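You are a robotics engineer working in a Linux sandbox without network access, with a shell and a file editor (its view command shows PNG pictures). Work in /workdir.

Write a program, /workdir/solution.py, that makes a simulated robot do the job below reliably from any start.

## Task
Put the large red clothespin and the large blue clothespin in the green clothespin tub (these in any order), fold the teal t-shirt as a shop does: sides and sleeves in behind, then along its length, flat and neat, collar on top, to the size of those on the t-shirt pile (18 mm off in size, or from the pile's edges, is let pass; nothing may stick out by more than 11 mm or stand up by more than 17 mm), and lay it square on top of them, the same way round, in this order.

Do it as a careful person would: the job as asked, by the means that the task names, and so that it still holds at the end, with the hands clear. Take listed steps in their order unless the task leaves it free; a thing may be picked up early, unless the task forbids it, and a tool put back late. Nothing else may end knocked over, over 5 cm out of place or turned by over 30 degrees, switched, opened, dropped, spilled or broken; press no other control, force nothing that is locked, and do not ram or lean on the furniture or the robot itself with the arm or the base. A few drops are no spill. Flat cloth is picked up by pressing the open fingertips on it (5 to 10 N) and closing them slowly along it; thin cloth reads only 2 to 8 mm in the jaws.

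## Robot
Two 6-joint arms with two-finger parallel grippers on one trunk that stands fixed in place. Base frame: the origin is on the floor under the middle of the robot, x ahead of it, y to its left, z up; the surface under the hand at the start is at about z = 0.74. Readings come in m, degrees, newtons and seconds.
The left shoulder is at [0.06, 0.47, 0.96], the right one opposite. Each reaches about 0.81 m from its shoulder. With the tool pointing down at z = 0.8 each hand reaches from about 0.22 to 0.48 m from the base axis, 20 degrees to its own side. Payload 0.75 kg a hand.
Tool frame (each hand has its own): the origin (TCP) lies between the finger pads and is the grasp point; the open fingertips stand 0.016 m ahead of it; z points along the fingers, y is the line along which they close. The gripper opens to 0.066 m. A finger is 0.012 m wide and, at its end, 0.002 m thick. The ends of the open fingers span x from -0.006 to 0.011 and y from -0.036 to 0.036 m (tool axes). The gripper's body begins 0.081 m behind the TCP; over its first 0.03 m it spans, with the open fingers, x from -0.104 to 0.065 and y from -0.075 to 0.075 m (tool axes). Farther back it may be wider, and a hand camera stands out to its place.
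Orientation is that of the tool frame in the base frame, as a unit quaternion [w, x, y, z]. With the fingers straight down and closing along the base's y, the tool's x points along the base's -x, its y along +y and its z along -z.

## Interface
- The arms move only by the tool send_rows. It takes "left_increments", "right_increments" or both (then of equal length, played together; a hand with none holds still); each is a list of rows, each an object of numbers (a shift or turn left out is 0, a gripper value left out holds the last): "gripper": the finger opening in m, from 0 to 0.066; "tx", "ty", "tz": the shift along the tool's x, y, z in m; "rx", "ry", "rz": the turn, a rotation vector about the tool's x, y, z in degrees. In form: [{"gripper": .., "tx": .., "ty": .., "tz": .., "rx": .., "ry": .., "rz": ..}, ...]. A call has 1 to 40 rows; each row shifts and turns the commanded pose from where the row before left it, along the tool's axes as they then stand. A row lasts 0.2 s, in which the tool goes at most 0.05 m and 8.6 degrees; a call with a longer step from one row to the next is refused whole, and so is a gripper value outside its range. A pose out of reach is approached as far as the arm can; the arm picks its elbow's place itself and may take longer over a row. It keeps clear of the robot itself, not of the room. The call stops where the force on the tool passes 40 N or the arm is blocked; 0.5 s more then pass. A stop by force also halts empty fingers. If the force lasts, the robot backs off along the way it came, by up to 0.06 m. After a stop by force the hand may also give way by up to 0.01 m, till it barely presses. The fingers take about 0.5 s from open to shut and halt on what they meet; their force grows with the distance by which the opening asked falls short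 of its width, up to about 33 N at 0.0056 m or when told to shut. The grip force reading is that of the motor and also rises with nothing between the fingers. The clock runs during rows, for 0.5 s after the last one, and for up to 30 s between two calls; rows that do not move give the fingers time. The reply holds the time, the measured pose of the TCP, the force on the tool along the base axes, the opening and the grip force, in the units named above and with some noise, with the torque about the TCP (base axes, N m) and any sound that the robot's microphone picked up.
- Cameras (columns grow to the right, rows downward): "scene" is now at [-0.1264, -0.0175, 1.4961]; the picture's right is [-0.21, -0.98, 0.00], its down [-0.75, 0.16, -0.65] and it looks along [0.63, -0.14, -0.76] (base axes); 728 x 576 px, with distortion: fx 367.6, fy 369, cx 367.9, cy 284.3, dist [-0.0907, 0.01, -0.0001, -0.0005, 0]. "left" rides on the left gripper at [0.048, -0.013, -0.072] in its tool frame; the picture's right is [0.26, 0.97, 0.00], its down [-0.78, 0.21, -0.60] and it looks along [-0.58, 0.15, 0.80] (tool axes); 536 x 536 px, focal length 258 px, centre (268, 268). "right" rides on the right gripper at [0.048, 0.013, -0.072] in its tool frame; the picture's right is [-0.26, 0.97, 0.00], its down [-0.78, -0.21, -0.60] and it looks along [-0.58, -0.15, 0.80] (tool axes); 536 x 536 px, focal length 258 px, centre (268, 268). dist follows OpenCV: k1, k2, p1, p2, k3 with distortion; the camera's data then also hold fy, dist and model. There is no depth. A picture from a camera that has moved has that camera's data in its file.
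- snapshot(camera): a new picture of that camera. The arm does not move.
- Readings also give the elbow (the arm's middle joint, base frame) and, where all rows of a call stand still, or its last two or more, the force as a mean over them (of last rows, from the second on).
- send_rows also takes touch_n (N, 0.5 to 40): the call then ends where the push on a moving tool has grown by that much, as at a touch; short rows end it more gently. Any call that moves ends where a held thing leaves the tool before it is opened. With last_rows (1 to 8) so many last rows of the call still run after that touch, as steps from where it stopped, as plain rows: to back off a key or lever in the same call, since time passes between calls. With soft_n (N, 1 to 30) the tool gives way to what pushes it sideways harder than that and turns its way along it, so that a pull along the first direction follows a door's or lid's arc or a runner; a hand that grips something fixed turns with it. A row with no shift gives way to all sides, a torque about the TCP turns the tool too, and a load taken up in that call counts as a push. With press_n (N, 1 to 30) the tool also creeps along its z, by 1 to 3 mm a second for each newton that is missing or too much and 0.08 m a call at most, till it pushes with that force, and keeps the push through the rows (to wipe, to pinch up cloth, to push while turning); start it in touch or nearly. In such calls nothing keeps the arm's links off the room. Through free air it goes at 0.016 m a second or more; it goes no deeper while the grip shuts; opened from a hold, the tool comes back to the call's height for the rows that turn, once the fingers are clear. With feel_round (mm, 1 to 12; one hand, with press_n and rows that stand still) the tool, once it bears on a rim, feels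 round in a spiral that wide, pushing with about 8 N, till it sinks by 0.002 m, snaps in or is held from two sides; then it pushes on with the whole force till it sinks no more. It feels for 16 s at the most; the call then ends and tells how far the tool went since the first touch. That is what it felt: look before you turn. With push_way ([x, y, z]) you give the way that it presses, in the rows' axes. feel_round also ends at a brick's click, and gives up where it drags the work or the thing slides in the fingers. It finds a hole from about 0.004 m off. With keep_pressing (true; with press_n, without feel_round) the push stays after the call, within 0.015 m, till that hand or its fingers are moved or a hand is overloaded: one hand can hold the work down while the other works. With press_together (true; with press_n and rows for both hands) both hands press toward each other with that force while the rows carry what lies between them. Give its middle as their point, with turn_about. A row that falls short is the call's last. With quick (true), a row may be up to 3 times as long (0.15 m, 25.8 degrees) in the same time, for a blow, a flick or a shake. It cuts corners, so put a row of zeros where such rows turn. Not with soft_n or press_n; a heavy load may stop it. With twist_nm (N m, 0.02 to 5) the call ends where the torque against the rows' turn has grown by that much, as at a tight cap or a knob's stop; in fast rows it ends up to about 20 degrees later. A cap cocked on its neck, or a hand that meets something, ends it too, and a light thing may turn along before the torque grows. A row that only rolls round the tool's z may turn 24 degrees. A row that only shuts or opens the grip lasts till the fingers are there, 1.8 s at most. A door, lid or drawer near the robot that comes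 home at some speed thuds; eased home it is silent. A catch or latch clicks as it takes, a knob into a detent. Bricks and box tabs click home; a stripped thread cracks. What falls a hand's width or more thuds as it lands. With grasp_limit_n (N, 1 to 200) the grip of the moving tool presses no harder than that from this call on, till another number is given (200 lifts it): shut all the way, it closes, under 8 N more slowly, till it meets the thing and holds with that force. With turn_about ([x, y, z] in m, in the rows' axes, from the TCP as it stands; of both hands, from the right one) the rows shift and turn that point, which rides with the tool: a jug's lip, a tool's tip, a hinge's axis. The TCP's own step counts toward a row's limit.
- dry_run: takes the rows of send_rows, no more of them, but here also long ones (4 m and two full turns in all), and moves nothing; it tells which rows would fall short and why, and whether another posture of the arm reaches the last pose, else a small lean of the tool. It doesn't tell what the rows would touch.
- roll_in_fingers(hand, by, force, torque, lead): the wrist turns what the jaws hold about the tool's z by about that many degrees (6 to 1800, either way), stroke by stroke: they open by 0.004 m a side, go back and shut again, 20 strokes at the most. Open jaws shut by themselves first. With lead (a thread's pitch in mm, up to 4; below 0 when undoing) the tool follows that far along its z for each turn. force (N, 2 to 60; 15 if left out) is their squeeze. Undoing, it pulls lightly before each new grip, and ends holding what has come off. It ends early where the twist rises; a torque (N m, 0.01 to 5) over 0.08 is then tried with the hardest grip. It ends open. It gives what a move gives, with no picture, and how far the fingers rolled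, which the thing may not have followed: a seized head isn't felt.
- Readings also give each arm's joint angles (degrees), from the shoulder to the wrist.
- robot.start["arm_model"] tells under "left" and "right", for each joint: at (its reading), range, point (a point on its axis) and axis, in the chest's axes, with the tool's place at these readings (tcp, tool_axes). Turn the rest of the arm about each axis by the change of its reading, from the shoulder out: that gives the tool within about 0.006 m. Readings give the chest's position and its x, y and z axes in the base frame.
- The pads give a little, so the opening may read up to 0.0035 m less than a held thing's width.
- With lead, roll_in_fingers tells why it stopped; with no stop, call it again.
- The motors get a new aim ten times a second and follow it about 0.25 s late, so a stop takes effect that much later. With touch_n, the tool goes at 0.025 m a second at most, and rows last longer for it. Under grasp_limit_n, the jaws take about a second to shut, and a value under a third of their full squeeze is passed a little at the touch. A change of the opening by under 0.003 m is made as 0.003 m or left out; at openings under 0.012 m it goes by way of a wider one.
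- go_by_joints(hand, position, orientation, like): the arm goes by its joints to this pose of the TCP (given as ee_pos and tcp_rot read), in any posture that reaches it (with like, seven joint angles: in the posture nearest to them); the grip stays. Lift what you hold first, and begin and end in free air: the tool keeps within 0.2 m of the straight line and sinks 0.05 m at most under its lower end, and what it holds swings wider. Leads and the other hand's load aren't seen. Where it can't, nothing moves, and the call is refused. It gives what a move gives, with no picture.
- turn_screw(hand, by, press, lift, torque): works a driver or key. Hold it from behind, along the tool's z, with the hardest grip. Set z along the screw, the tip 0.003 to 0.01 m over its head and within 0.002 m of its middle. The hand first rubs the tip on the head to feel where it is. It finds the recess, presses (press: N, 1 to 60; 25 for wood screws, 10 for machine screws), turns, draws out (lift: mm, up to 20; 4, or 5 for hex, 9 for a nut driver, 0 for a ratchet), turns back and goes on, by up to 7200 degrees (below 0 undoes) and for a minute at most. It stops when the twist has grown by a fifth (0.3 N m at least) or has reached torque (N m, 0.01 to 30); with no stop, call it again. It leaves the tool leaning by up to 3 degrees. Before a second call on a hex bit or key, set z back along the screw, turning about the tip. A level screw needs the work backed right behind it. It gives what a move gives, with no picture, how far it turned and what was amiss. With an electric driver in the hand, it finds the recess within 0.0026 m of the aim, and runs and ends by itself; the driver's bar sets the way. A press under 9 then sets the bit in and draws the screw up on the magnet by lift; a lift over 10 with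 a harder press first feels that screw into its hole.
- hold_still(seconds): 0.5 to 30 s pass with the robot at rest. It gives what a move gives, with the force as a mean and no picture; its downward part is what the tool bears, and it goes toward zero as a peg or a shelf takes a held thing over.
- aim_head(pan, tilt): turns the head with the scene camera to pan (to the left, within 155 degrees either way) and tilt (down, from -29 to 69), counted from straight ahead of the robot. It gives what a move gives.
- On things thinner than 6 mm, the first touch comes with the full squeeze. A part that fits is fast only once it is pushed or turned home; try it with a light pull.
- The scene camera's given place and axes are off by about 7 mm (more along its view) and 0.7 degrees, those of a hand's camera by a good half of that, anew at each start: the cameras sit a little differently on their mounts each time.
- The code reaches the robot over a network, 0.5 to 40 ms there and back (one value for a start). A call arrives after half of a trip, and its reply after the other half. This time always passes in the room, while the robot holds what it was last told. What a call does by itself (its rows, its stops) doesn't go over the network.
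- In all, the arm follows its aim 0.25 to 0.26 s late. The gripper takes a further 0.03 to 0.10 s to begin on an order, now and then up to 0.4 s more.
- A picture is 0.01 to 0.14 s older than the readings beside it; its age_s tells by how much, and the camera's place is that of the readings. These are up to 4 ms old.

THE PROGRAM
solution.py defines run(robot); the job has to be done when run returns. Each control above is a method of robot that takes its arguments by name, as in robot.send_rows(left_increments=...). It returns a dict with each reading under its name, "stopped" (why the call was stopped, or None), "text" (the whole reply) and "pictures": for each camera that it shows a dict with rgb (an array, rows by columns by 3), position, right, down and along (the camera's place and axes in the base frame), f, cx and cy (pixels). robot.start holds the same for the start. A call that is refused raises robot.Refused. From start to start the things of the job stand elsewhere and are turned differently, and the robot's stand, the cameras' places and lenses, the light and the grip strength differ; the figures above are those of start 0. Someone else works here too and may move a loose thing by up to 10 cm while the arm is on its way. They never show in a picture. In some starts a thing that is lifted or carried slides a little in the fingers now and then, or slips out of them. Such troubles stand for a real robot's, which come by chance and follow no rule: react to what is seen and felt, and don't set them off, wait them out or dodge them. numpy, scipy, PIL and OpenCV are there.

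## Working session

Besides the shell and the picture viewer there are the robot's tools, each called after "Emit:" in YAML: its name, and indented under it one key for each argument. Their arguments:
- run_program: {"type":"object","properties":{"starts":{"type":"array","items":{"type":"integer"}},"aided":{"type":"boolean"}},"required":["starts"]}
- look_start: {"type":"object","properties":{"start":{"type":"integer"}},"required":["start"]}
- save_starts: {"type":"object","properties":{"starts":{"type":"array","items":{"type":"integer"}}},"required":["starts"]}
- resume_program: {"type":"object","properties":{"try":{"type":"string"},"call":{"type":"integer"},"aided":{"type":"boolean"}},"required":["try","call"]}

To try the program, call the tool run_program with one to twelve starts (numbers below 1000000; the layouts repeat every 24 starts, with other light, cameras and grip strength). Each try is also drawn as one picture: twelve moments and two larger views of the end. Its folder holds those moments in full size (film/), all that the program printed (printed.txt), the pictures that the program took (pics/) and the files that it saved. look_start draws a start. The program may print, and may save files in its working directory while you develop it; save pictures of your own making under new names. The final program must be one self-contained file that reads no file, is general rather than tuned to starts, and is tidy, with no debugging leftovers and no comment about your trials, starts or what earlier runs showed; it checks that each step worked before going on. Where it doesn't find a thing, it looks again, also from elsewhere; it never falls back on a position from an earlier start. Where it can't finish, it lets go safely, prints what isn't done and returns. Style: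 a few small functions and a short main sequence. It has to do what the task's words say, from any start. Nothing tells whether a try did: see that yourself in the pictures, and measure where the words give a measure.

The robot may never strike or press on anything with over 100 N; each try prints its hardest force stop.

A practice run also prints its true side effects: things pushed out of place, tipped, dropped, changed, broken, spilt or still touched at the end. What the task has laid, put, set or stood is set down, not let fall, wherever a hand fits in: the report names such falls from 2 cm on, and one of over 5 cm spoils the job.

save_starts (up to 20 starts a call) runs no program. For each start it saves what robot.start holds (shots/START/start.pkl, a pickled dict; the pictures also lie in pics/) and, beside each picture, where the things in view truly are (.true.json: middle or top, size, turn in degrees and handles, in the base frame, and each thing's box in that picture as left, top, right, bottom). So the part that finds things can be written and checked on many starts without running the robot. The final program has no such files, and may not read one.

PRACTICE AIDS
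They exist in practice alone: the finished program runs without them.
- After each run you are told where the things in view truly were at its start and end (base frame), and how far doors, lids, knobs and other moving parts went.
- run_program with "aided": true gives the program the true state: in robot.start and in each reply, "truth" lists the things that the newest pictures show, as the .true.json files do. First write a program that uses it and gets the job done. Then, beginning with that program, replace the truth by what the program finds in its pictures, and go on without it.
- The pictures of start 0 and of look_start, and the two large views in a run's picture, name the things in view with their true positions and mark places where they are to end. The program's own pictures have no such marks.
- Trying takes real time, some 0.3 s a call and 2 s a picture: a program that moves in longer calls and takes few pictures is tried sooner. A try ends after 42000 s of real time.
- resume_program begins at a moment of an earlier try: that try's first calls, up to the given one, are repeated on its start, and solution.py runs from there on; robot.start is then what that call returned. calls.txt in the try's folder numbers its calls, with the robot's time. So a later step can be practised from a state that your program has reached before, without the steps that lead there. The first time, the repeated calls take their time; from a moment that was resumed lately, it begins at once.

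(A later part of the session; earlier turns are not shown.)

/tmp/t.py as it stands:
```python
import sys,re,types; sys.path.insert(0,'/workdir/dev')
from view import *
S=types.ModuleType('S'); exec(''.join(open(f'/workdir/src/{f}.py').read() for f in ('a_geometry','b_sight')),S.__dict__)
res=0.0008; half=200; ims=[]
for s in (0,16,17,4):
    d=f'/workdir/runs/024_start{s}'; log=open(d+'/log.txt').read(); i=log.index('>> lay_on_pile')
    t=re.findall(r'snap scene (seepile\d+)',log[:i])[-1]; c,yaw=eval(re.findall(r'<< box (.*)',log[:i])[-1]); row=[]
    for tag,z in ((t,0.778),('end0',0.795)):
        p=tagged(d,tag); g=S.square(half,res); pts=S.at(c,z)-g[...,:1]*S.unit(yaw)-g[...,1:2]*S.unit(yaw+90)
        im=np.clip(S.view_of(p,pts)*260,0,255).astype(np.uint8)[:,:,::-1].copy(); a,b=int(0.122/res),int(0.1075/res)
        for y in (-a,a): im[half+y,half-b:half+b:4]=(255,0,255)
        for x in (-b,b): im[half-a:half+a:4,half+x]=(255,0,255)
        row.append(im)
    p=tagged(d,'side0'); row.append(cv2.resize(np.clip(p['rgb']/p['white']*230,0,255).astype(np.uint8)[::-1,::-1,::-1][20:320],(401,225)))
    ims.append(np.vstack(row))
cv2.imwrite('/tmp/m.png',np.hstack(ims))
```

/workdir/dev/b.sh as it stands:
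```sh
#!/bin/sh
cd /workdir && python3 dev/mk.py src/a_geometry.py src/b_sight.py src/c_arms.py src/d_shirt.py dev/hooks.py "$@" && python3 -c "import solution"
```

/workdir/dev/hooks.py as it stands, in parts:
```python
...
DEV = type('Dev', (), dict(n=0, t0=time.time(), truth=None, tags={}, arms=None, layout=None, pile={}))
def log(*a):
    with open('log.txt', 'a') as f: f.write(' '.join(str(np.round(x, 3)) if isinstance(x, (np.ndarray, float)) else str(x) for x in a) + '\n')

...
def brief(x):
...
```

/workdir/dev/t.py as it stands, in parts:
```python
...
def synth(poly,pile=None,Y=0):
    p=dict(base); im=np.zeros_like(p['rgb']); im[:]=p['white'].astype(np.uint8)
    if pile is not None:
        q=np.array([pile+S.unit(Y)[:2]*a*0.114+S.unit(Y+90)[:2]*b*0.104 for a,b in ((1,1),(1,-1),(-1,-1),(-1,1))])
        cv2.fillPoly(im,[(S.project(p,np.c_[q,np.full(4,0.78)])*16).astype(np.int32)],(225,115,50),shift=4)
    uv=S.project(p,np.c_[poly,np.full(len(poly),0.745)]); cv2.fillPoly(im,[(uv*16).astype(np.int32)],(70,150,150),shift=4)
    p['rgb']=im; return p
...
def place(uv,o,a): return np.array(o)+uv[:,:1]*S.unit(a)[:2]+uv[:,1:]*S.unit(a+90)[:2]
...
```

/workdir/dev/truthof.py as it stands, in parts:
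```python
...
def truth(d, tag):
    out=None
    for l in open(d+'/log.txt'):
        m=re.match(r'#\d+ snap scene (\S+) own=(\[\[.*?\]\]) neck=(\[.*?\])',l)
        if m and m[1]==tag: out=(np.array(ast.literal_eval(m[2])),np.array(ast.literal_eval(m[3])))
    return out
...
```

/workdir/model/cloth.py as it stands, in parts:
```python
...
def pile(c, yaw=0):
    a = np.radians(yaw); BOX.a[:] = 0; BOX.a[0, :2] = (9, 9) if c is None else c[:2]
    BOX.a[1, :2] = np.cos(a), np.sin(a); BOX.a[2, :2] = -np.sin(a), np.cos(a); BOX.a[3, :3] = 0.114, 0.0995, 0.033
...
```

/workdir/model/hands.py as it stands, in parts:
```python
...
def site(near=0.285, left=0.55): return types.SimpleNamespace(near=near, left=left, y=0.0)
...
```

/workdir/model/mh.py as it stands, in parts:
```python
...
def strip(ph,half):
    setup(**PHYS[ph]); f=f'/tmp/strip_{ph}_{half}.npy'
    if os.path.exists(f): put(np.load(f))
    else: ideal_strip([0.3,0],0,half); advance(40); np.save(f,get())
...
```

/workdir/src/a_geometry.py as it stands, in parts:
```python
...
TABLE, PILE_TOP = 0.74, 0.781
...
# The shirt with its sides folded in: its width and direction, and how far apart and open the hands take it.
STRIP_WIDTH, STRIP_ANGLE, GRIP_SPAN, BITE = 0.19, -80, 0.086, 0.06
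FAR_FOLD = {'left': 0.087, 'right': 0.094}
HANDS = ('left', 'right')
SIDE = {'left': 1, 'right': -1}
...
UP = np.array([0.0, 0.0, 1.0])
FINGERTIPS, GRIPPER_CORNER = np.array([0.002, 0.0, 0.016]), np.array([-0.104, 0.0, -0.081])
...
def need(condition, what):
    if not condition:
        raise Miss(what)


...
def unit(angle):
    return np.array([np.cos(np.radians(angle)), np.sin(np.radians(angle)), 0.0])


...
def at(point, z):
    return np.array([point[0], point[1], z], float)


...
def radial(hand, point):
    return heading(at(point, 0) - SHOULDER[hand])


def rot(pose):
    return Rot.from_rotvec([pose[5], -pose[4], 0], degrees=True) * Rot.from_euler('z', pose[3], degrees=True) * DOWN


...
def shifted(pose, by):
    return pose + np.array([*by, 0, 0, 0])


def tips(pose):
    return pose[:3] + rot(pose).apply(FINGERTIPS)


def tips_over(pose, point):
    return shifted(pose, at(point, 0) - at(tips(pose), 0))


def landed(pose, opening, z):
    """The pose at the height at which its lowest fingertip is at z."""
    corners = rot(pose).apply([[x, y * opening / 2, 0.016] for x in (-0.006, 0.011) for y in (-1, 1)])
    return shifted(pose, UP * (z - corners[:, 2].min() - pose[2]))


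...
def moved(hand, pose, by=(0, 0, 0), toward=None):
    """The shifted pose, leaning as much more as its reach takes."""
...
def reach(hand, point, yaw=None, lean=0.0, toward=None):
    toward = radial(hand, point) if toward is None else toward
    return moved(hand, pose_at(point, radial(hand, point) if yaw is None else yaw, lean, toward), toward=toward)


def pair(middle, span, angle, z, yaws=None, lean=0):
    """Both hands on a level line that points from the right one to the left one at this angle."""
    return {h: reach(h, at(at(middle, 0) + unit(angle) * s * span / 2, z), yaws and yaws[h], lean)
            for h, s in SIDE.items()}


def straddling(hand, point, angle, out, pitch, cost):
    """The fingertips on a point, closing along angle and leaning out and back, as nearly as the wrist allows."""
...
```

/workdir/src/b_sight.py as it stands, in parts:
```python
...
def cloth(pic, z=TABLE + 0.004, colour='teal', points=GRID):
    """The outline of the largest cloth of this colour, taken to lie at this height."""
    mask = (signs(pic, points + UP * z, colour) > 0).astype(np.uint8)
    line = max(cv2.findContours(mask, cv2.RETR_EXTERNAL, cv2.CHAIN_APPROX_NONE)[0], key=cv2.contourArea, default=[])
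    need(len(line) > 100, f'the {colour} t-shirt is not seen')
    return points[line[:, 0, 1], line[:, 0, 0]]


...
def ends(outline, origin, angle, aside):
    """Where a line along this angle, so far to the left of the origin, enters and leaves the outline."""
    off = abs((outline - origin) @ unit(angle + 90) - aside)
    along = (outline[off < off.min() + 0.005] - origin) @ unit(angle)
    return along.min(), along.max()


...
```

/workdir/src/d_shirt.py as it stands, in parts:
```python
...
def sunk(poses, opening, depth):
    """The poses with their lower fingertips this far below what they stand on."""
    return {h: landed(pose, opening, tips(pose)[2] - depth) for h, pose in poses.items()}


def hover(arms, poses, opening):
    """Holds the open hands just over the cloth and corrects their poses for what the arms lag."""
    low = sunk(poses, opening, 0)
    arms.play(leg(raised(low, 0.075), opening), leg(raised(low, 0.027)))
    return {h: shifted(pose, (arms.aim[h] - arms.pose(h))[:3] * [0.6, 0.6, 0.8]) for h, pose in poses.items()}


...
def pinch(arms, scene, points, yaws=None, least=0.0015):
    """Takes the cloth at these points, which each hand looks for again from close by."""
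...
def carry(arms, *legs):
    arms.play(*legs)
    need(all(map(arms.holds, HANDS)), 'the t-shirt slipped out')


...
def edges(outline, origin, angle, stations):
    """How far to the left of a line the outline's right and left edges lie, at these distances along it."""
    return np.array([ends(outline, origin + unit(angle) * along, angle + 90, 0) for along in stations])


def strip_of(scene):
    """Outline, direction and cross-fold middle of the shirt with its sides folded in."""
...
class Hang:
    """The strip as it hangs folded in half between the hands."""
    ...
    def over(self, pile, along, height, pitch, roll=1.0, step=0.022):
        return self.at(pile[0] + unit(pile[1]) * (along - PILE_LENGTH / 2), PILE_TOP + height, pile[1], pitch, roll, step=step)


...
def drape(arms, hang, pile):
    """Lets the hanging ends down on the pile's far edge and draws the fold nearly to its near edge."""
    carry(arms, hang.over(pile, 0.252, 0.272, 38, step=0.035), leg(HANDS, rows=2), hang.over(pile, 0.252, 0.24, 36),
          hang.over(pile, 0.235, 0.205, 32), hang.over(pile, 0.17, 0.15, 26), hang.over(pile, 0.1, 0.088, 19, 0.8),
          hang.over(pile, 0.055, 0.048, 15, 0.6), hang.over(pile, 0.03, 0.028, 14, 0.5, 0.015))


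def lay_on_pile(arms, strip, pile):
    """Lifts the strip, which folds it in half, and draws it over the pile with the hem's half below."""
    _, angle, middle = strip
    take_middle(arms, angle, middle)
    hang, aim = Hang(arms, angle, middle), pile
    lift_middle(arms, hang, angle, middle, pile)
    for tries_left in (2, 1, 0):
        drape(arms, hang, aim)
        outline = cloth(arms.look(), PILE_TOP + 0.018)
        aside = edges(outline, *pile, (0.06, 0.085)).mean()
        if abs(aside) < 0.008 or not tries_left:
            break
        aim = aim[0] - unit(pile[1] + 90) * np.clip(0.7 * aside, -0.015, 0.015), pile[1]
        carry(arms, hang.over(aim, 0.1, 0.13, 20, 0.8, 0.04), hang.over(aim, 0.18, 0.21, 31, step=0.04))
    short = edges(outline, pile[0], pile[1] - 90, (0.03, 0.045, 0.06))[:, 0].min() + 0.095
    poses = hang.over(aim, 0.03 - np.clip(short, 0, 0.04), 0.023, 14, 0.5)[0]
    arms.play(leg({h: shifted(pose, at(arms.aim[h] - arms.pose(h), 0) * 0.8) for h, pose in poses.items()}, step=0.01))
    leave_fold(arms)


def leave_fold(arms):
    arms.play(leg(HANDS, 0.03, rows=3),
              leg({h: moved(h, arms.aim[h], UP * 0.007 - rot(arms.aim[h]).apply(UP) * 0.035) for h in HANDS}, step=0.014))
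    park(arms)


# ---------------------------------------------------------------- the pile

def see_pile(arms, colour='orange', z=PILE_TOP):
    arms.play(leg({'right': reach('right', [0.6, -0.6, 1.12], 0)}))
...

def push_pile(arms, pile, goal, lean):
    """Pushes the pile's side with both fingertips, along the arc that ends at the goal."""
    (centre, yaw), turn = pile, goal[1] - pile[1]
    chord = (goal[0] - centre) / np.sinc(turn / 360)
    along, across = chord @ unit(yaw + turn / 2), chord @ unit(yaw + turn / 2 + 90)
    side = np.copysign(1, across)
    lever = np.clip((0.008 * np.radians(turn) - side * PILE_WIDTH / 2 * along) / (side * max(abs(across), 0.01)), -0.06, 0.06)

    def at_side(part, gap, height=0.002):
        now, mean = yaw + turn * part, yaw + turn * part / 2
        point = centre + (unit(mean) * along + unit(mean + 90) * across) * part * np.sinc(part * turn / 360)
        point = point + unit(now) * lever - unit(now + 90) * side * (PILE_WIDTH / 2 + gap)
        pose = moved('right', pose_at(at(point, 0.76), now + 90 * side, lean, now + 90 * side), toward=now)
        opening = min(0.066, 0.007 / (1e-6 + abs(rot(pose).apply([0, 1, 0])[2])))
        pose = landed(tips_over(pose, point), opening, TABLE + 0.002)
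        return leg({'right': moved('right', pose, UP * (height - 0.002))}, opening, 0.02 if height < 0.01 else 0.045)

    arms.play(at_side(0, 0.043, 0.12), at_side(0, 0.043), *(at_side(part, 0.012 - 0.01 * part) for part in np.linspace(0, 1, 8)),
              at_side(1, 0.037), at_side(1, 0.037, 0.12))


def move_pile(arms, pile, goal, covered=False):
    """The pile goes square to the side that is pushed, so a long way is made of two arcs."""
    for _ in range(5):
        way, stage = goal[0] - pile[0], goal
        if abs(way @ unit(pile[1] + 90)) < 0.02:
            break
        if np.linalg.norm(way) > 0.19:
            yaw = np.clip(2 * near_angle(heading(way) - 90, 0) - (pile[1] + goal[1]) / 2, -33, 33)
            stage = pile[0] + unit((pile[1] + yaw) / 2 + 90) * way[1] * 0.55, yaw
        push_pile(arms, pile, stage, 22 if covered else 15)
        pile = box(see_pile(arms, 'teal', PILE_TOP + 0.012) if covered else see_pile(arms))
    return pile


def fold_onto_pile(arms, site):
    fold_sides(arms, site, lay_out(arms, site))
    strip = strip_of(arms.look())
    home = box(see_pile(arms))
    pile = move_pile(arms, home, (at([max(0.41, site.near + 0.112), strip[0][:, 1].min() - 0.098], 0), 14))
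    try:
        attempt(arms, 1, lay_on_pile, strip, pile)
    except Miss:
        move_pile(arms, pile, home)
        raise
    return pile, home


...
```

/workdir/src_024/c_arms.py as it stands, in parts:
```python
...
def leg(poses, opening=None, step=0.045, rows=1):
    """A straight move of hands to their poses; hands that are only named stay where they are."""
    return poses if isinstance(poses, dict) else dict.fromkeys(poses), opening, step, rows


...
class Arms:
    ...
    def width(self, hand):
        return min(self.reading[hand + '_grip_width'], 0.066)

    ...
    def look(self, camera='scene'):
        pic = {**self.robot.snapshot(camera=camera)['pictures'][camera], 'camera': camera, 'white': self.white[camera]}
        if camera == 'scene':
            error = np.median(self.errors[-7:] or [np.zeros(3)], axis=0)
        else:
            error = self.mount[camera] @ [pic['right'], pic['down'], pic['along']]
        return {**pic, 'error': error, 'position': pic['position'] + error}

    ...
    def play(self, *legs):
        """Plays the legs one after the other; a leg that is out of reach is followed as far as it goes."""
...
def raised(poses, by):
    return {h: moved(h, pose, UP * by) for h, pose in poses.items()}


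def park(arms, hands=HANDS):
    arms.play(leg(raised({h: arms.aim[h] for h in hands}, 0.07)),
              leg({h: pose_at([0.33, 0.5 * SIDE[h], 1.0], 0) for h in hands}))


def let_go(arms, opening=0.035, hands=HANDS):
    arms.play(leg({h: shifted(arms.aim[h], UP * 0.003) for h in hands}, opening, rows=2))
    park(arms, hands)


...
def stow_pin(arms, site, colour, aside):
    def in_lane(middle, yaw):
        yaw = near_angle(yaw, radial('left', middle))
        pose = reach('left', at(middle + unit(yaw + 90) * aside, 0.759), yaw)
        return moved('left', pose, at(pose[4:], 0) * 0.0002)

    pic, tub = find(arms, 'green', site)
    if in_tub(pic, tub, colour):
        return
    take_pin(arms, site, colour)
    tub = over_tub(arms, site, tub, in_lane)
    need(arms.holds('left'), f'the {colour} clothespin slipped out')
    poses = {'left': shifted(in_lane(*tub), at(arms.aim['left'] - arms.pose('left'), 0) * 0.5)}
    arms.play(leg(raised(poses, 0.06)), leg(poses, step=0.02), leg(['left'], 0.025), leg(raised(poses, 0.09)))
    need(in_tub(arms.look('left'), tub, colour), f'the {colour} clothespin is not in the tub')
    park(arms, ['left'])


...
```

View /tmp/m.png

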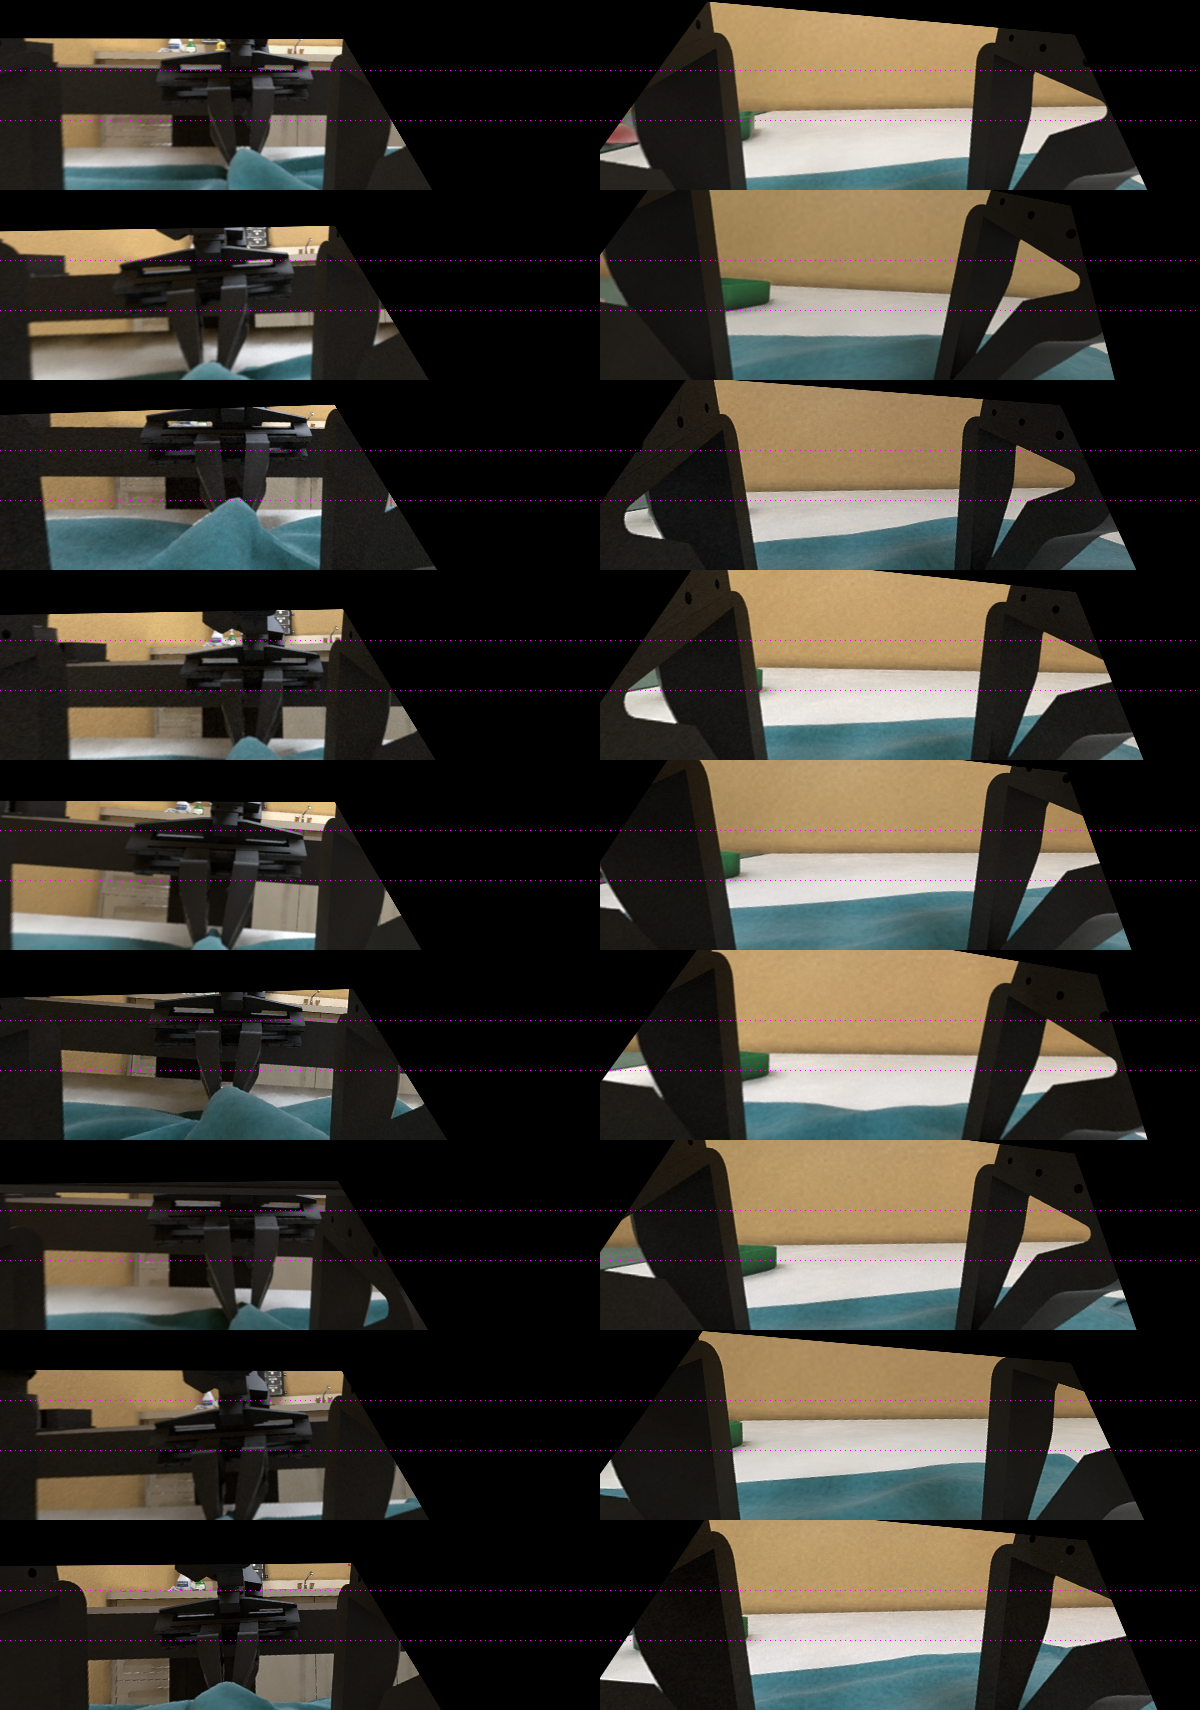

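```bash
cd /workdir; cp -r src src_025; python3 - <<'E'
import re
def sub(f,a,b):
    s=open(f).read(); assert s.count(a)==1,(f,a,s.count(a)); open(f,'w').write(s.replace(a,b))
sub('src/a_geometry.py',"0.19, -80, 0.086, 0.06\nFAR_FOLD = {'left': 0.087, 'right': 0.094}","0.197, -80, 0.1, 0.06\nFAR_FOLD = {'left': 0.0905, 'right': 0.0975}")
sub('src/c_arms.py',"leg(poses, step=0.02), leg(['left'], 0.025), leg(raised(poses, 0.09)))","leg(poses, step=0.02), leg(['left'], rows=3), leg(['left'], 0.025, rows=2),\n              leg(raised(poses, 0.09)))")
d='src/d_shirt.py'
sub(d,"""    carry(arms, hang.over(pile, 0.252, 0.272, 38, step=0.035), leg(HANDS, rows=2), hang.over(pile, 0.252, 0.24, 36),
          hang.over(pile, 0.235, 0.205, 32), hang.over(pile, 0.17, 0.15, 26),""","""    carry(arms, hang.over(pile, 0.278, 0.272, 38, step=0.035), leg(HANDS, rows=2), hang.over(pile, 0.278, 0.215, 36),
          hang.over(pile, 0.23, 0.195, 32), hang.over(pile, 0.167, 0.15, 26),""")
sub(d,"Lets the hanging ends down on the pile's far edge and","Lets the hanging ends down behind the pile's far edge and")
sub(d,"""    short = edges(outline, pile[0], pile[1] - 90, (0.03, 0.045, 0.06))[:, 0].min() + 0.095
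    poses = hang.over(aim, 0.03 - np.clip(short, 0, 0.04), 0.023, 14, 0.5)[0]""","""    short = np.percentile((outline - pile[0]) @ unit(pile[1]), 3) + 0.094
    poses = hang.over(aim, 0.03 - np.clip(short, 0, 0.032), 0.023, 14, 0.5)[0]""")
sub(d,"""    leave_fold(arms)

""","""    leave_fold(arms)
    pat_flat(arms, *pile)

""")
sub(d,"""# ---------------------------------------------------------------- the pile

def see_pile(arms, colour='orange', z=PILE_TOP):""","""def pat_flat(arms, middle, yaw):
    \"\"\"Presses the fold and then the rest of the folded shirt down with the open fingertips.\"\"\"
    spots = ((-0.095, -0.045, 0), (-0.095, 0.045, 0), (-0.075, 0, 0), (-0.05, -0.08, 90), (0.04, -0.085, 90),
             (0.04, 0.085, 90), (-0.05, 0.08, 90), (-0.04, 0, 0), (0.02, 0, 0))
    legs = []
    for u, v, turn in spots:
        pose = reach('right', at(middle + unit(yaw) * u + unit(yaw + 90) * v, 0.8), yaw + turn)
        above, down = ({'right': landed(pose, 0.066, PILE_TOP + height)} for height in (0.054, 0.002))
        legs += [leg(above, 0.066), leg(down, step=0.02), leg(['right']), leg(above)]
    arms.play(leg(raised(legs[0][0], 0.05)), *legs)
    park(arms, ['right'])


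# ---------------------------------------------------------------- the pile

def see_pile(arms, colour='orange', z=PILE_TOP - 0.01):""")
sub(d,"def push_pile(arms, pile, goal, lean):","def push_pile(arms, pile, goal, lean, lag):")
sub(d,"at_side(part, 0.012 - 0.01 * part)","at_side(part, 0.012 - (0.012 + lag) * part)")
sub(d,"push_pile(arms, pile, stage, 22 if covered else 15)","push_pile(arms, pile, stage, *((22, 0.011) if covered else (15, 0.003)))")
sub(d,"(at([max(0.41, site.near + 0.112), strip[0][:, 1].min() - 0.098], 0), 14)","(at([max(0.408, site.near + 0.115), strip[0][:, 1].min() - 0.108], 0), 17)")
E
cat dev/t.py dev/fake.py
```

```text
"""Dry run of the shirt stages with made-up pictures: python3 dev/t.py [layout ...]"""
import sys,glob,os; sys.path[:0]=['/workdir','/workdir/dev']
from fake import *
from view import tagged
import solution as S, cv2
os.makedirs('/tmp/dry',exist_ok=True); os.chdir('/tmp/dry'); open('log.txt','w').close()
S.offset=lambda *a: np.zeros(3)
real=lambda t,s=0: tagged(f'/workdir/runs/020_start{s}',t)
base=real('flat')
def synth(poly,pile=None,Y=0):
    p=dict(base); im=np.zeros_like(p['rgb']); im[:]=p['white'].astype(np.uint8)
    if pile is not None:
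        q=np.array([pile+S.unit(Y)[:2]*a*0.114+S.unit(Y+90)[:2]*b*0.104 for a,b in ((1,1),(1,-1),(-1,-1),(-1,1))])
        cv2.fillPoly(im,[(S.project(p,np.c_[q,np.full(4,0.78)])*16).astype(np.int32)],(225,115,50),shift=4)
    uv=S.project(p,np.c_[poly,np.full(len(poly),0.745)]); cv2.fillPoly(im,[(uv*16).astype(np.int32)],(70,150,150),shift=4)
    p['rgb']=im; return p
half=[(0,0.172),(0.26,0.172),(0.255,0.2),(0.36,0.25),(0.415,0.165),(0.447,0.1075),(0.48,0.055),(0.466,0.02)]
sh=np.array(half+[(u,-v) for u,v in half[::-1]])
def place(uv,o,a): return np.array(o)+uv[:,:1]*S.unit(a)[:2]+uv[:,1:]*S.unit(a+90)[:2]
X=float(os.environ.get('X',0.405))
def script():
    strip=lambda: place(np.c_[sh[:,0]-0.238,sh[:,1].clip(-0.095,0.095)],[X,0.14],S.STRIP_ANGLE)
    pk=np.c_[np.maximum(sh[:,0],0.238)-0.36,np.clip(sh[:,1],-0.1075,0.1075)]
    return dict(layout=[real('heap'),real('lay1'),real('flat'),real('R')], spread=[synth(np.array([[0.38,0.38],[0.33,0.1],[0.36,-0.02],[0.42,0.0],[0.5,-0.02],[0.5,0.1]]))],
      foldontopile=[synth(strip())], seepile=[synth(strip(),[0.48,-0.52],0)]*2+[synth(strip(),[0.45,-0.35],18),synth(strip(),[max(0.415,X-0.045),-0.205],14)]+[synth(place(pk,[0.48,-0.52],0))]*3, foldsides=[synth(strip())]*9, layonpile=[synth(place(pk,[max(0.415,X-0.045)+0.015,-0.2],14))]*4, packet=[synth(place(pk,[0.415,-0.2],14))]*9, init=[real('start')])
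class F(Fake):
    def snapshot(s,camera):
        f=sys._getframe(1)
        while f.f_code.co_name in ('call','look','_new_look','wrapped'): f=f.f_back
        q=s.pics.get(f.f_code.co_name.replace('_',''),[]) if camera=='scene' else []
        return {'pictures':{camera:q.pop(0) if q else base}}
    def send_rows(s,**k):
        k0=k; n=max(len(v) for v in k.values())
        for i in range(n):
            r=Fake.send_rows(s,**{a:v[i:i+1] for a,v in k.items()}); r['t']=round(r['t']-0.5*(i<n-1),1)
            P=[]
            for h in S.HANDS:
                R=Rot.from_quat(np.roll(r[h+'_tcp_rot'],-1)); P.append(r[h+'_ee_pos']+R.apply(BODY))
            d=S.cKDTree(P[0]).query(P[1])[0].min()
            if d<0.02: print('CLOSE',round(d,3),r['t'],np.round(r['left_ee_pos'],3))
        for h in S.HANDS:
            if r[h+'_grip_width']==0.004: r[h+'_grip_width']=0.007
        return r
BODY=np.array([[x,y,z] for x in np.linspace(-0.104,0.065,18) for y in np.linspace(-0.075,0.075,7) for z in (-0.081,-0.111) if abs(y)<0.03 or abs(x)<0.035])
S.stow_pin=S.carry_tub=lambda *a: None
S.find=lambda *a: (None,(np.zeros(3),0))
for N in [int(a) for a in sys.argv[1:]] or [0]:
    R=F(N,{}); 
    if hasattr(S,'experiment'):
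        S.DEV.layout=N; S.experiment(); del S.experiment
    R.pics=script(); R.start['pictures']['scene']=base; S.run(R); print(N,R.r['t'])
"""Run solution.py against a kinematic stand-in that replays given pictures."""
import sys, pickle, json, os, numpy as np
sys.path.insert(0,'/workdir/dev'); from cam import load
from scipy.spatial.transform import Rotation as Rot
class Fake:
    class Refused(Exception): pass
    def __init__(s,n,pics):
        s.start=pickle.load(open(f'/workdir/shots/{n}/start.pkl','rb')); s.truth=json.load(open(f'/workdir/shots/{n}/pics/000_scene.true.json'))['things']
        s.start['truth']=s.truth; s.r=dict(s.start); s.pics=pics; s.rows=0; s.tag=None
    def aim_head(s,**k): return s.r
    def send_rows(s,**k):
        s.r=dict(s.r); s.r['stopped']=None; s.r['text']=''
        for h in ('left','right'):
            rows=k.get(h+'_increments',[]); assert len(rows)<=40
            p=np.array(s.r[h+'_ee_pos'],float); R=Rot.from_quat(np.roll(s.r[h+'_tcp_rot'],-1))
            for row in rows:
                t=[row.get(a,0) for a in ('tx','ty','tz')]; w=[row.get(a,0) for a in ('rx','ry','rz')]
                assert np.linalg.norm(t)<=0.05 and np.linalg.norm(w)<=8.6,(t,w)
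                p=p+R.apply(t); R=R*Rot.from_rotvec(w,degrees=True)
                if 'gripper' in row: assert 0<=row['gripper']<=0.066; s.r[h+'_grip_width']=max(row['gripper'],0.004)
                sh=np.array([0.06,0.47 if h=='left' else -0.47,0.96]); d=np.linalg.norm(p-R.apply([0,0,0.2])-sh)
                if d>0.596: print('FAR',h,np.round(p,3),round(d,3))
                w=p-R.apply([0,0,0.2])-sh; yw=np.degrees(np.arctan2(w[1],w[0])); el=np.degrees(np.arcsin(w[2]/d)-np.arccos(min((d*d-0.0035)/(0.6*d),1)))
                F=Rot.from_euler('ZY',[yw,-(90+el)],degrees=True)*Rot.from_matrix(np.diag([-1.,1,-1])); q=(F.inv()*R).as_euler('ZYZ',degrees=True)
                if abs(q[0])>135 or q[1]<12 or q[1]>122 or abs(q[2])>171: print('WRIST',h,np.round(p,3),np.round(q),'t',s.r['t'])
                body=p+R.apply([[x,y,-0.081] for x in (-0.104,0.065) for y in (-0.075,0.075)])
                if body[:,2].min()<0.742: print('LOW',h,np.round(p,3),round(body[:,2].min(),3))
                if ((body[:,0]<0.17)&(body[:,2]<0.835)).any(): print('PLATE',h,np.round(p,3))
            s.r[h+'_ee_pos']=list(p); s.r[h+'_tcp_rot']=list(np.roll(R.as_quat(),1))
        s.rows+=max(len(v) for a,v in k.items() if a.endswith('increments')); s.r['t']=round(s.r['t']+0.5+0.2*max(len(v) for a,v in k.items() if a.endswith('increments')),1)
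        return s.r
    def snapshot(s,camera):
        tag=sys._getframe(2).f_locals.get('tag')
        p,tr=s.pics(camera,tag)
        return {'pictures':{camera:p},'truth':tr or s.truth}
```

```bash
cd /workdir; cp dev/x.py dev/x025.py; cat > dev/x.py <<'E'

def experiment():
    global attempt, leave_fold, edges, fold_sides, take_far_fold, take_middle, pat_flat
    L = DEV.layout; K = {0: 0, 1: 1, 3: 2, 4: 3, 5: 4, 6: 5, 23: 6, 10: 7, 15: 8, 16: 9, 17: 10, 7: 11}.get(L, 0)
    _edges, _leave, _sides, _far, _pat = edges, leave_fold, fold_sides, take_far_fold, pat_flat
    state = {}
    def edges(*a):
        e = _edges(*a); log('   edges', sys._getframe(1).f_code.co_name, (e * 1000).astype(int).tolist()); return e
    def packet(arms, pile, tag):
        o = cloth(arms.look('scene', tag), PILE_TOP + 0.014)
        e = _edges(o, pile[0], pile[1], (-0.1, -0.05, 0, 0.05, 0.085)); f = _edges(o, pile[0], pile[1] - 90, (-0.08, -0.055, 0, 0.055, 0.08))
        log('PACKET', tag, 'R', (e[:, 0] * 1000).astype(int), 'L', (e[:, 1] * 1000).astype(int), 'near', (f[:, 0] * 1000).astype(int), 'far', (f[:, 1] * 1000).astype(int))
    def shot(arms, name, angle, middle, cams=('left', 'right', 'scene')):
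        for cam in cams: arms.look(cam, f'{name}{cam[0].upper()}')
        F = np.array([unit(angle), unit(angle + 90), UP]); r = arms.reading
        log('STAGE', name, repr({h: dict(tip=np.round(F @ (tips(arms.pose(h)) - middle) * 1000, 1).tolist(), aim=np.round(F @ (tips(arms.aim[h]) - middle) * 1000, 1).tolist(),
            y=np.round(F @ rot(arms.pose(h)).apply([0, 1, 0]), 3).tolist(), F=np.round(F @ r[h + '_wrist_force'], 1).tolist(), M=np.round(F @ r[h + '_moment'], 2).tolist(), w=arms.width(h)) for h in HANDS}))
    def staged(arms, angle, middle, name, press=0.012, slide=0.0, du=0.0):
        u, v = unit(angle), unit(angle + 90); log('TRIAL', name, round(angle, 2), np.round(middle, 4).tolist(), press, slide, du)
        for span in np.arange(GRIP_SPAN, 0.14, 0.004):
            poses = {h: straddling(h, at(middle, TABLE) + v * s * span / 2 + u * s * du / 2 - unit(radial(h, middle)) * (0.0 if slide else 0.005), angle, 38, 0, (1, 5, 5)) for h, s in SIDE.items()}
            if sum(SIDE[h] * (pose[:3] + rot(pose).apply(GRIPPER_CORNER)) for h, pose in poses.items()) @ v > 0.008: break
        poses = hover(arms, poses, BITE); shot(arms, name + 'h', angle, middle, ('left', 'right'))
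        low = {h: shifted(p, -unit(radial(h, middle)) * slide) for h, p in poses.items()}
        arms.play(leg(sunk(poses, BITE, -0.015), BITE), leg(sunk(poses, BITE, -0.003)), leg(sunk(low, BITE, press - 0.003), step=0.015)); shot(arms, name + 'p', angle, middle)
        arms.play(leg(sunk(low, 0.036, press), 0.036, rows=2)); shot(arms, name + 'm', angle, middle)
        arms.play(leg(sunk(low, 0.014, press + 0.003), 0.014, rows=2), leg(sunk(low, 0, press), 0.0)); shot(arms, name + 'c', angle, middle)
        need(all(map(arms.holds, HANDS)), 'the fingers caught no cloth')
        hang = Hang(arms, angle, middle)
        carry(arms, hang.at(middle, 0.82, angle, roll=0, part=0.5, step=0.02), hang.at(middle, 0.85, angle, roll=0, part=0.5, step=0.02)); shot(arms, name + 'u', angle, middle)
        return hang
    def take_middle(arms, angle, middle):
        staged(arms, angle, middle, 'F', du=0.0035)
        state['final'] = True
    class Hang2(Hang): pass
    def take_far_fold(arms, scene):
        if 'again' not in state:
            state['span'] = _far(arms, scene); return state['span']
        angle, middle = state.pop('again'); u, v = unit(angle), unit(angle + 90)
        o = cloth(scene, TABLE + 0.008); along = (o - middle) @ u; a0, a1 = np.percentile(along, 4), along.max()
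        f0 = _edges(o, middle, angle, (a0 + 0.025,))[0, 1] - 0.007; f1 = _edges(o, middle, angle, (a1 - 0.055,))[0, 1] - 0.009
        pts = {'left': middle + v * f0 + u * (ends(o, middle, angle, f0 - 0.008)[0] + 0.016), 'right': middle + v * f1 + u * (ends(o, middle, angle, f1 - 0.008)[1] - 0.018)}
        yaws = {'left': angle, 'right': angle + 180}
        got = pinch(arms, scene, {'left': pts['left']}, yaws, 0.0033)
        got['left'] = got['left'] - u * 0.11
        arms.play(leg({'left': moved('left', arms.aim['left'], UP * 0.04)}), leg({'left': moved('left', arms.aim['left'], UP * 0.04 - u * 0.11)}, step=0.03))
        got.update(pinch(arms, scene, {'right': pts['right']}, yaws, 0.0033))
        carry(arms, leg(pair(sum(got.values()) / 2 - v * 0.02, state['span'] - 0.04, angle + 180, 0.86, yaws), step=0.035),
              leg(pair(sum(got.values()) / 2 - v * 0.04, state['span'], angle + 180, 0.92, yaws), step=0.035))
        return state['span']
    def fold_sides(arms, site, scene):
        _sides(arms, site, scene)
        if state.get('tried'): return
        state['tried'] = True
        for name, shift, kw in (('A', 0, {}), ('B', 0, dict(press=0.022)), ('C', 0, dict(slide=0.008)), ('D', -0.012, {})):
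            _, angle, middle = strip_of(arms.look('scene', name + 's')); middle = middle + unit(angle) * shift
            hang = staged(arms, angle, middle, name, **kw)
            arms.play(hang.at(middle - unit(angle) * 0.04, 0.775, angle, roll=0, part=0.5)); let_go(arms)
            state['again'] = angle, middle
            _sides(arms, site, arms.look('scene', name + 'r'))
    def leave_fold(arms):
        f = sys._getframe(1).f_locals; pile = f['pile']; log('HANG', brief(f['hang']))
        packet(arms, pile, 'pulled'); _leave(arms); packet(arms, pile, 'end0')
        c, yaw = pile; u, v = unit(yaw), unit(yaw + 90)
        o = cloth(arms.look('scene', 'end0b'), PILE_TOP + 0.014); mid = _edges(o, c, yaw, (-0.09, -0.07)).mean()
        nu, nv = (at(DEV.truth['neck'], 0) - c) @ np.c_[u, v]; off = mid - nv; way = np.copysign(max(abs(off), 0.02) + 0.004, off)
        p = c + u * 0.055 + v * (nv + np.sign(off) * 0.065) if K % 2 else c + u * (nu - 0.022) + v * nv
        log('DRAG', 'shoulder' if K % 2 else 'neck', np.array([mid, nu, nv, way]))
        pose = tips_over(reach('right', at(p, 0.8), yaw), p); z = lambda h, by=0: {'right': landed(shifted(pose, v * by), 0.03, h)}
        arms.play(leg(z(0.88), 0.03), leg(z(0.83))); pose = shifted(pose, at(arms.aim['right'] - arms.pose('right'), 0) * 0.6)
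        arms.play(leg(z(0.785), step=0.02)); arms.play(leg(['right'], 0.0, rows=2)); arms.look('right', 'dragR')
        arms.play(leg(z(0.822), step=0.02), leg(z(0.822, way), step=0.012), leg(z(0.805, way))); arms.look('scene', 'dragged')
        arms.play(leg(['right'], 0.025, rows=2)); park(arms, ['right']); packet(arms, pile, 'end1')
    def pat_flat(arms, *pile):
        _pat(arms, *pile); packet(arms, pile, 'end2')
    _attempt = attempt
    def attempt(arms, tries, step, *args):
        return _attempt(arms, 2 if step.__name__ == 'fold_onto_pile' else tries, step, *args)
E
python3 - <<'E'
s=open('/workdir/dev/t.py').read()
s=s.replace("foldsides=[synth(strip())]*9","foldsides=[synth(strip())]*49, leavefold=[synth(place(pk,[0.415,-0.2],14))]*9")
open('/workdir/dev/t.py','w').write(s)
E
sh dev/b.sh dev/x.py && python3 dev/t.py 0 2>&1 | tail -30; grep -v '^#\|!!' /tmp/dry/log.txt | cut -c1-200 | sed -n '15,60p'
```

```text
WRIST right [ 0.461 -0.128  0.944] [-80.  55. 174.] t 421.3
WRIST right [ 0.449 -0.088  0.93 ] [ -82.   60. -178.] t 421.5
WRIST right [ 0.438 -0.049  0.915] [ -83.   65. -171.] t 421.7
FAR right [0.403 0.069 0.792] 0.599
LOW right [0.403 0.069 0.792] 0.726
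FAR right [0.403 0.069 0.773] 0.605
WRIST right [0.403 0.069 0.773] [ -81.   80. -172.] t 423.3
LOW right [0.403 0.069 0.773] 0.707
FAR right [0.403 0.069 0.753] 0.611
WRIST right [0.403 0.069 0.753] [ -80.   81. -174.] t 423.5
LOW right [0.403 0.069 0.753] 0.687
LOW right [0.403 0.054 0.754] 0.693
LOW right [0.404 0.038 0.755] 0.69
LOW right [0.404 0.032 0.756] 0.704
LOW right [0.404 0.026 0.757] 0.711
LOW right [0.403 0.019 0.757] 0.717
LOW right [0.403 0.013 0.758] 0.724
WRIST right [0.403 0.006 0.759] [ -60.   71. -174.] t 424.9
LOW right [0.403 0.006 0.759] 0.73
WRIST right [ 0.403 -0.     0.759] [-53.  76. 177.] t 425.1
LOW right [ 0.403 -0.     0.759] 0.736
WRIST right [ 0.404 -0.008  0.76 ] [-47.  75. 172.] t 425.3
0 433.4
>> pinch ['pic', {'left': [0.564, 0.239, 0.0], 'right': [0.624, -0.062, 0.0]}]
<< offset [0.0, 0.0, 0.0]
<< offset [0.0, 0.0, 0.0]
<< pinch {'left': [0.564, 0.239, 0.0], 'right': [0.624, -0.062, 0.0]}
<< hem_angle [-177, 0.003]
>> lay_by_side [{'left': 0.514, 'near': 0.285, 'strip': [0.405, 0.14, 0.0], 'y': 0.0}, 'pic', '[..]', -177, -1]
>> pinch ['pic', {'left': [0.654, 0.144, 0.0], 'right': [0.288, 0.14, 0.0]}]
<< offset [0.0, 0.0, 0.0]
<< offset [0.0, 0.0, 0.0]
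<< pinch {'left': [0.654, 0.144, 0.0], 'right': [0.288, 0.14, 0.0]}
<< hem_angle [-87, 0.004]
<< fold_lines [[0.416, 0.232, 0.0], -86.442, [0.442, -0.245, 0.0]]
<< front_rib 0.081
>> fold_sides [{'left': 0.514, 'near': 0.285, 'strip': [0.405, 0.14, 0.0], 'y': 0.0}, 'pic']
<< hem_angle [-87, 0.004]
<< fold_lines [[0.416, 0.232, 0.0], -86.442, [0.442, -0.245, 0.0]]
>> pinch ['pic', {'left': [0.507, 0.222, 0.0], 'right': [0.537, -0.207, 0.0]}, {'left': -86.442, 'right': 93.558}, 0.003]
<< offset [0.0, 0.0, 0.0]
<< offset [0.0, 0.0, 0.0]
<< pinch {'left': [0.507, 0.222, 0.0], 'right': [0.537, -0.207, 0.0]}
   edges fold_sides [[-98, 96], [-98, 94]]
   edges strip_of [[-96, 96], [-95, 96]]
<< strip_of ['[..]', -80.073, [0.403, 0.131, 0.0]]
TRIAL A -80.07 [0.4031, 0.1309, 0.0] 0.012 0.0 0.0
STAGE Ah {'left': {'tip': [-4.1, 47.1, 771.4], 'aim': [-4.1, 47.1, 771.4], 'y': [1.0, -0.0, -0.0], 'F': [0.3, -0.2, 0.4], 'M': [-0.02, -0.03, -0.04], 'w': 0.06}, 'right': {'tip': [3.8, -53.2, 774.1], 
STAGE Ap {'left': {'tip': [-4.1, 47.1, 735.4], 'aim': [-4.1, 47.1, 735.4], 'y': [1.0, -0.0, -0.0], 'F': [0.3, -0.2, 0.4], 'M': [-0.02, -0.03, -0.04], 'w': 0.06}, 'right': {'tip': [3.8, -53.2, 738.1], 
STAGE Am {'left': {'tip': [-4.1, 47.1, 732.4], 'aim': [-4.1, 47.1, 732.4], 'y': [1.0, -0.0, -0.0], 'F': [0.3, -0.2, 0.4], 'M': [-0.02, -0.03, -0.04], 'w': 0.036}, 'right': {'tip': [3.8, -53.2, 734.5],
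STAGE Ac {'left': {'tip': [-4.1, 47.1, 732.4], 'aim': [-4.1, 47.1, 732.4], 'y': [1.0, -0.0, -0.0], 'F': [0.3, -0.2, 0.4], 'M': [-0.02, -0.03, -0.04], 'w': 0.007}, 'right': {'tip': [3.8, -53.2, 733.5],
STAGE Au {'left': {'tip': [-0.0, 50.4, 850.0], 'aim': [-0.0, 50.4, 850.0], 'y': [1.0, -0.0, -0.0], 'F': [0.3, -0.2, 0.4], 'M': [-0.02, -0.03, -0.04], 'w': 0.007}, 'right': {'tip': [-0.0, -56.4, 850.0]
>> pinch ['pic', {'left': [0.453, 0.374, 0.0]}, {'left': -80.073, 'right': 99.927}, 0.003]
<< offset [0.0, 0.0, 0.0]
<< pinch {'left': [0.453, 0.374, 0.0]}
>> pinch ['pic', {'right': [0.524, -0.05, 0.0]}, {'left': -80.073, 'right': 99.927}, 0.003]
<< offset [0.0, 0.0, 0.0]
<< pinch {'right': [0.524, -0.05, 0.0]}
   edges fold_sides [[-98, 96], [-98, 94]]
   edges strip_of [[-96, 96], [-95, 96]]
<< strip_of ['[..]', -80.073, [0.403, 0.131, 0.0]]
TRIAL B -80.07 [0.4031, 0.1309, 0.0] 0.022 0.0 0.0
STAGE Bh {'left': {'tip': [-4.1, 47.1, 771.4], 'aim': [-4.1, 47.1, 771.4], 'y': [1.0, -0.0, -0.0], 'F': [0.3, -0.2, 0.4], 'M': [-0.02, -0.03, -0.04], 'w': 0.06}, 'right': {'tip': [3.8, -53.2, 774.1], 
STAGE Bp {'left': {'tip': [-4.1, 47.1, 725.4], 'aim': [-4.1, 47.1, 725.4], 'y': [1.0, -0.0, -0.0], 'F': [0.3, -0.2, 0.4], 'M': [-0.02, -0.03, -0.04], 'w': 0.06}, 'right': {'tip': [3.8, -53.2, 728.1], 
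STAGE Bm {'left': {'tip': [-4.1, 47.1, 722.4], 'aim': [-4.1, 47.1, 722.4], 'y': [1.0, -0.0, -0.0], 'F': [0.3, -0.2, 0.4], 'M': [-0.02, -0.03, -0.04], 'w': 0.036}, 'right': {'tip': [3.8, -53.2, 724.5],
STAGE Bc {'left': {'tip': [-4.1, 47.1, 722.4], 'aim': [-4.1, 47.1, 722.4], 'y': [1.0, -0.0, -0.0], 'F': [0.3, -0.2, 0.4], 'M': [-0.02, -0.03, -0.04], 'w': 0.007}, 'right': {'tip': [3.8, -53.2, 723.5],
STAGE Bu {'left': {'tip': [-0.0, 50.4, 850.0], 'aim': [-0.0, 50.4, 850.0], 'y': [1.0, -0.0, -0.0], 'F': [0.3, -0.2, 0.4], 'M': [-0.02, -0.03, -0.04], 'w': 0.007}, 'right': {'tip': [-0.0, -56.4, 850.0]
>> pinch ['pic', {'left': [0.453, 0.374, 0.0]}, {'left': -80.073, 'right': 99.927}, 0.003]
<< offset [0.0, 0.0, 0.0]
```

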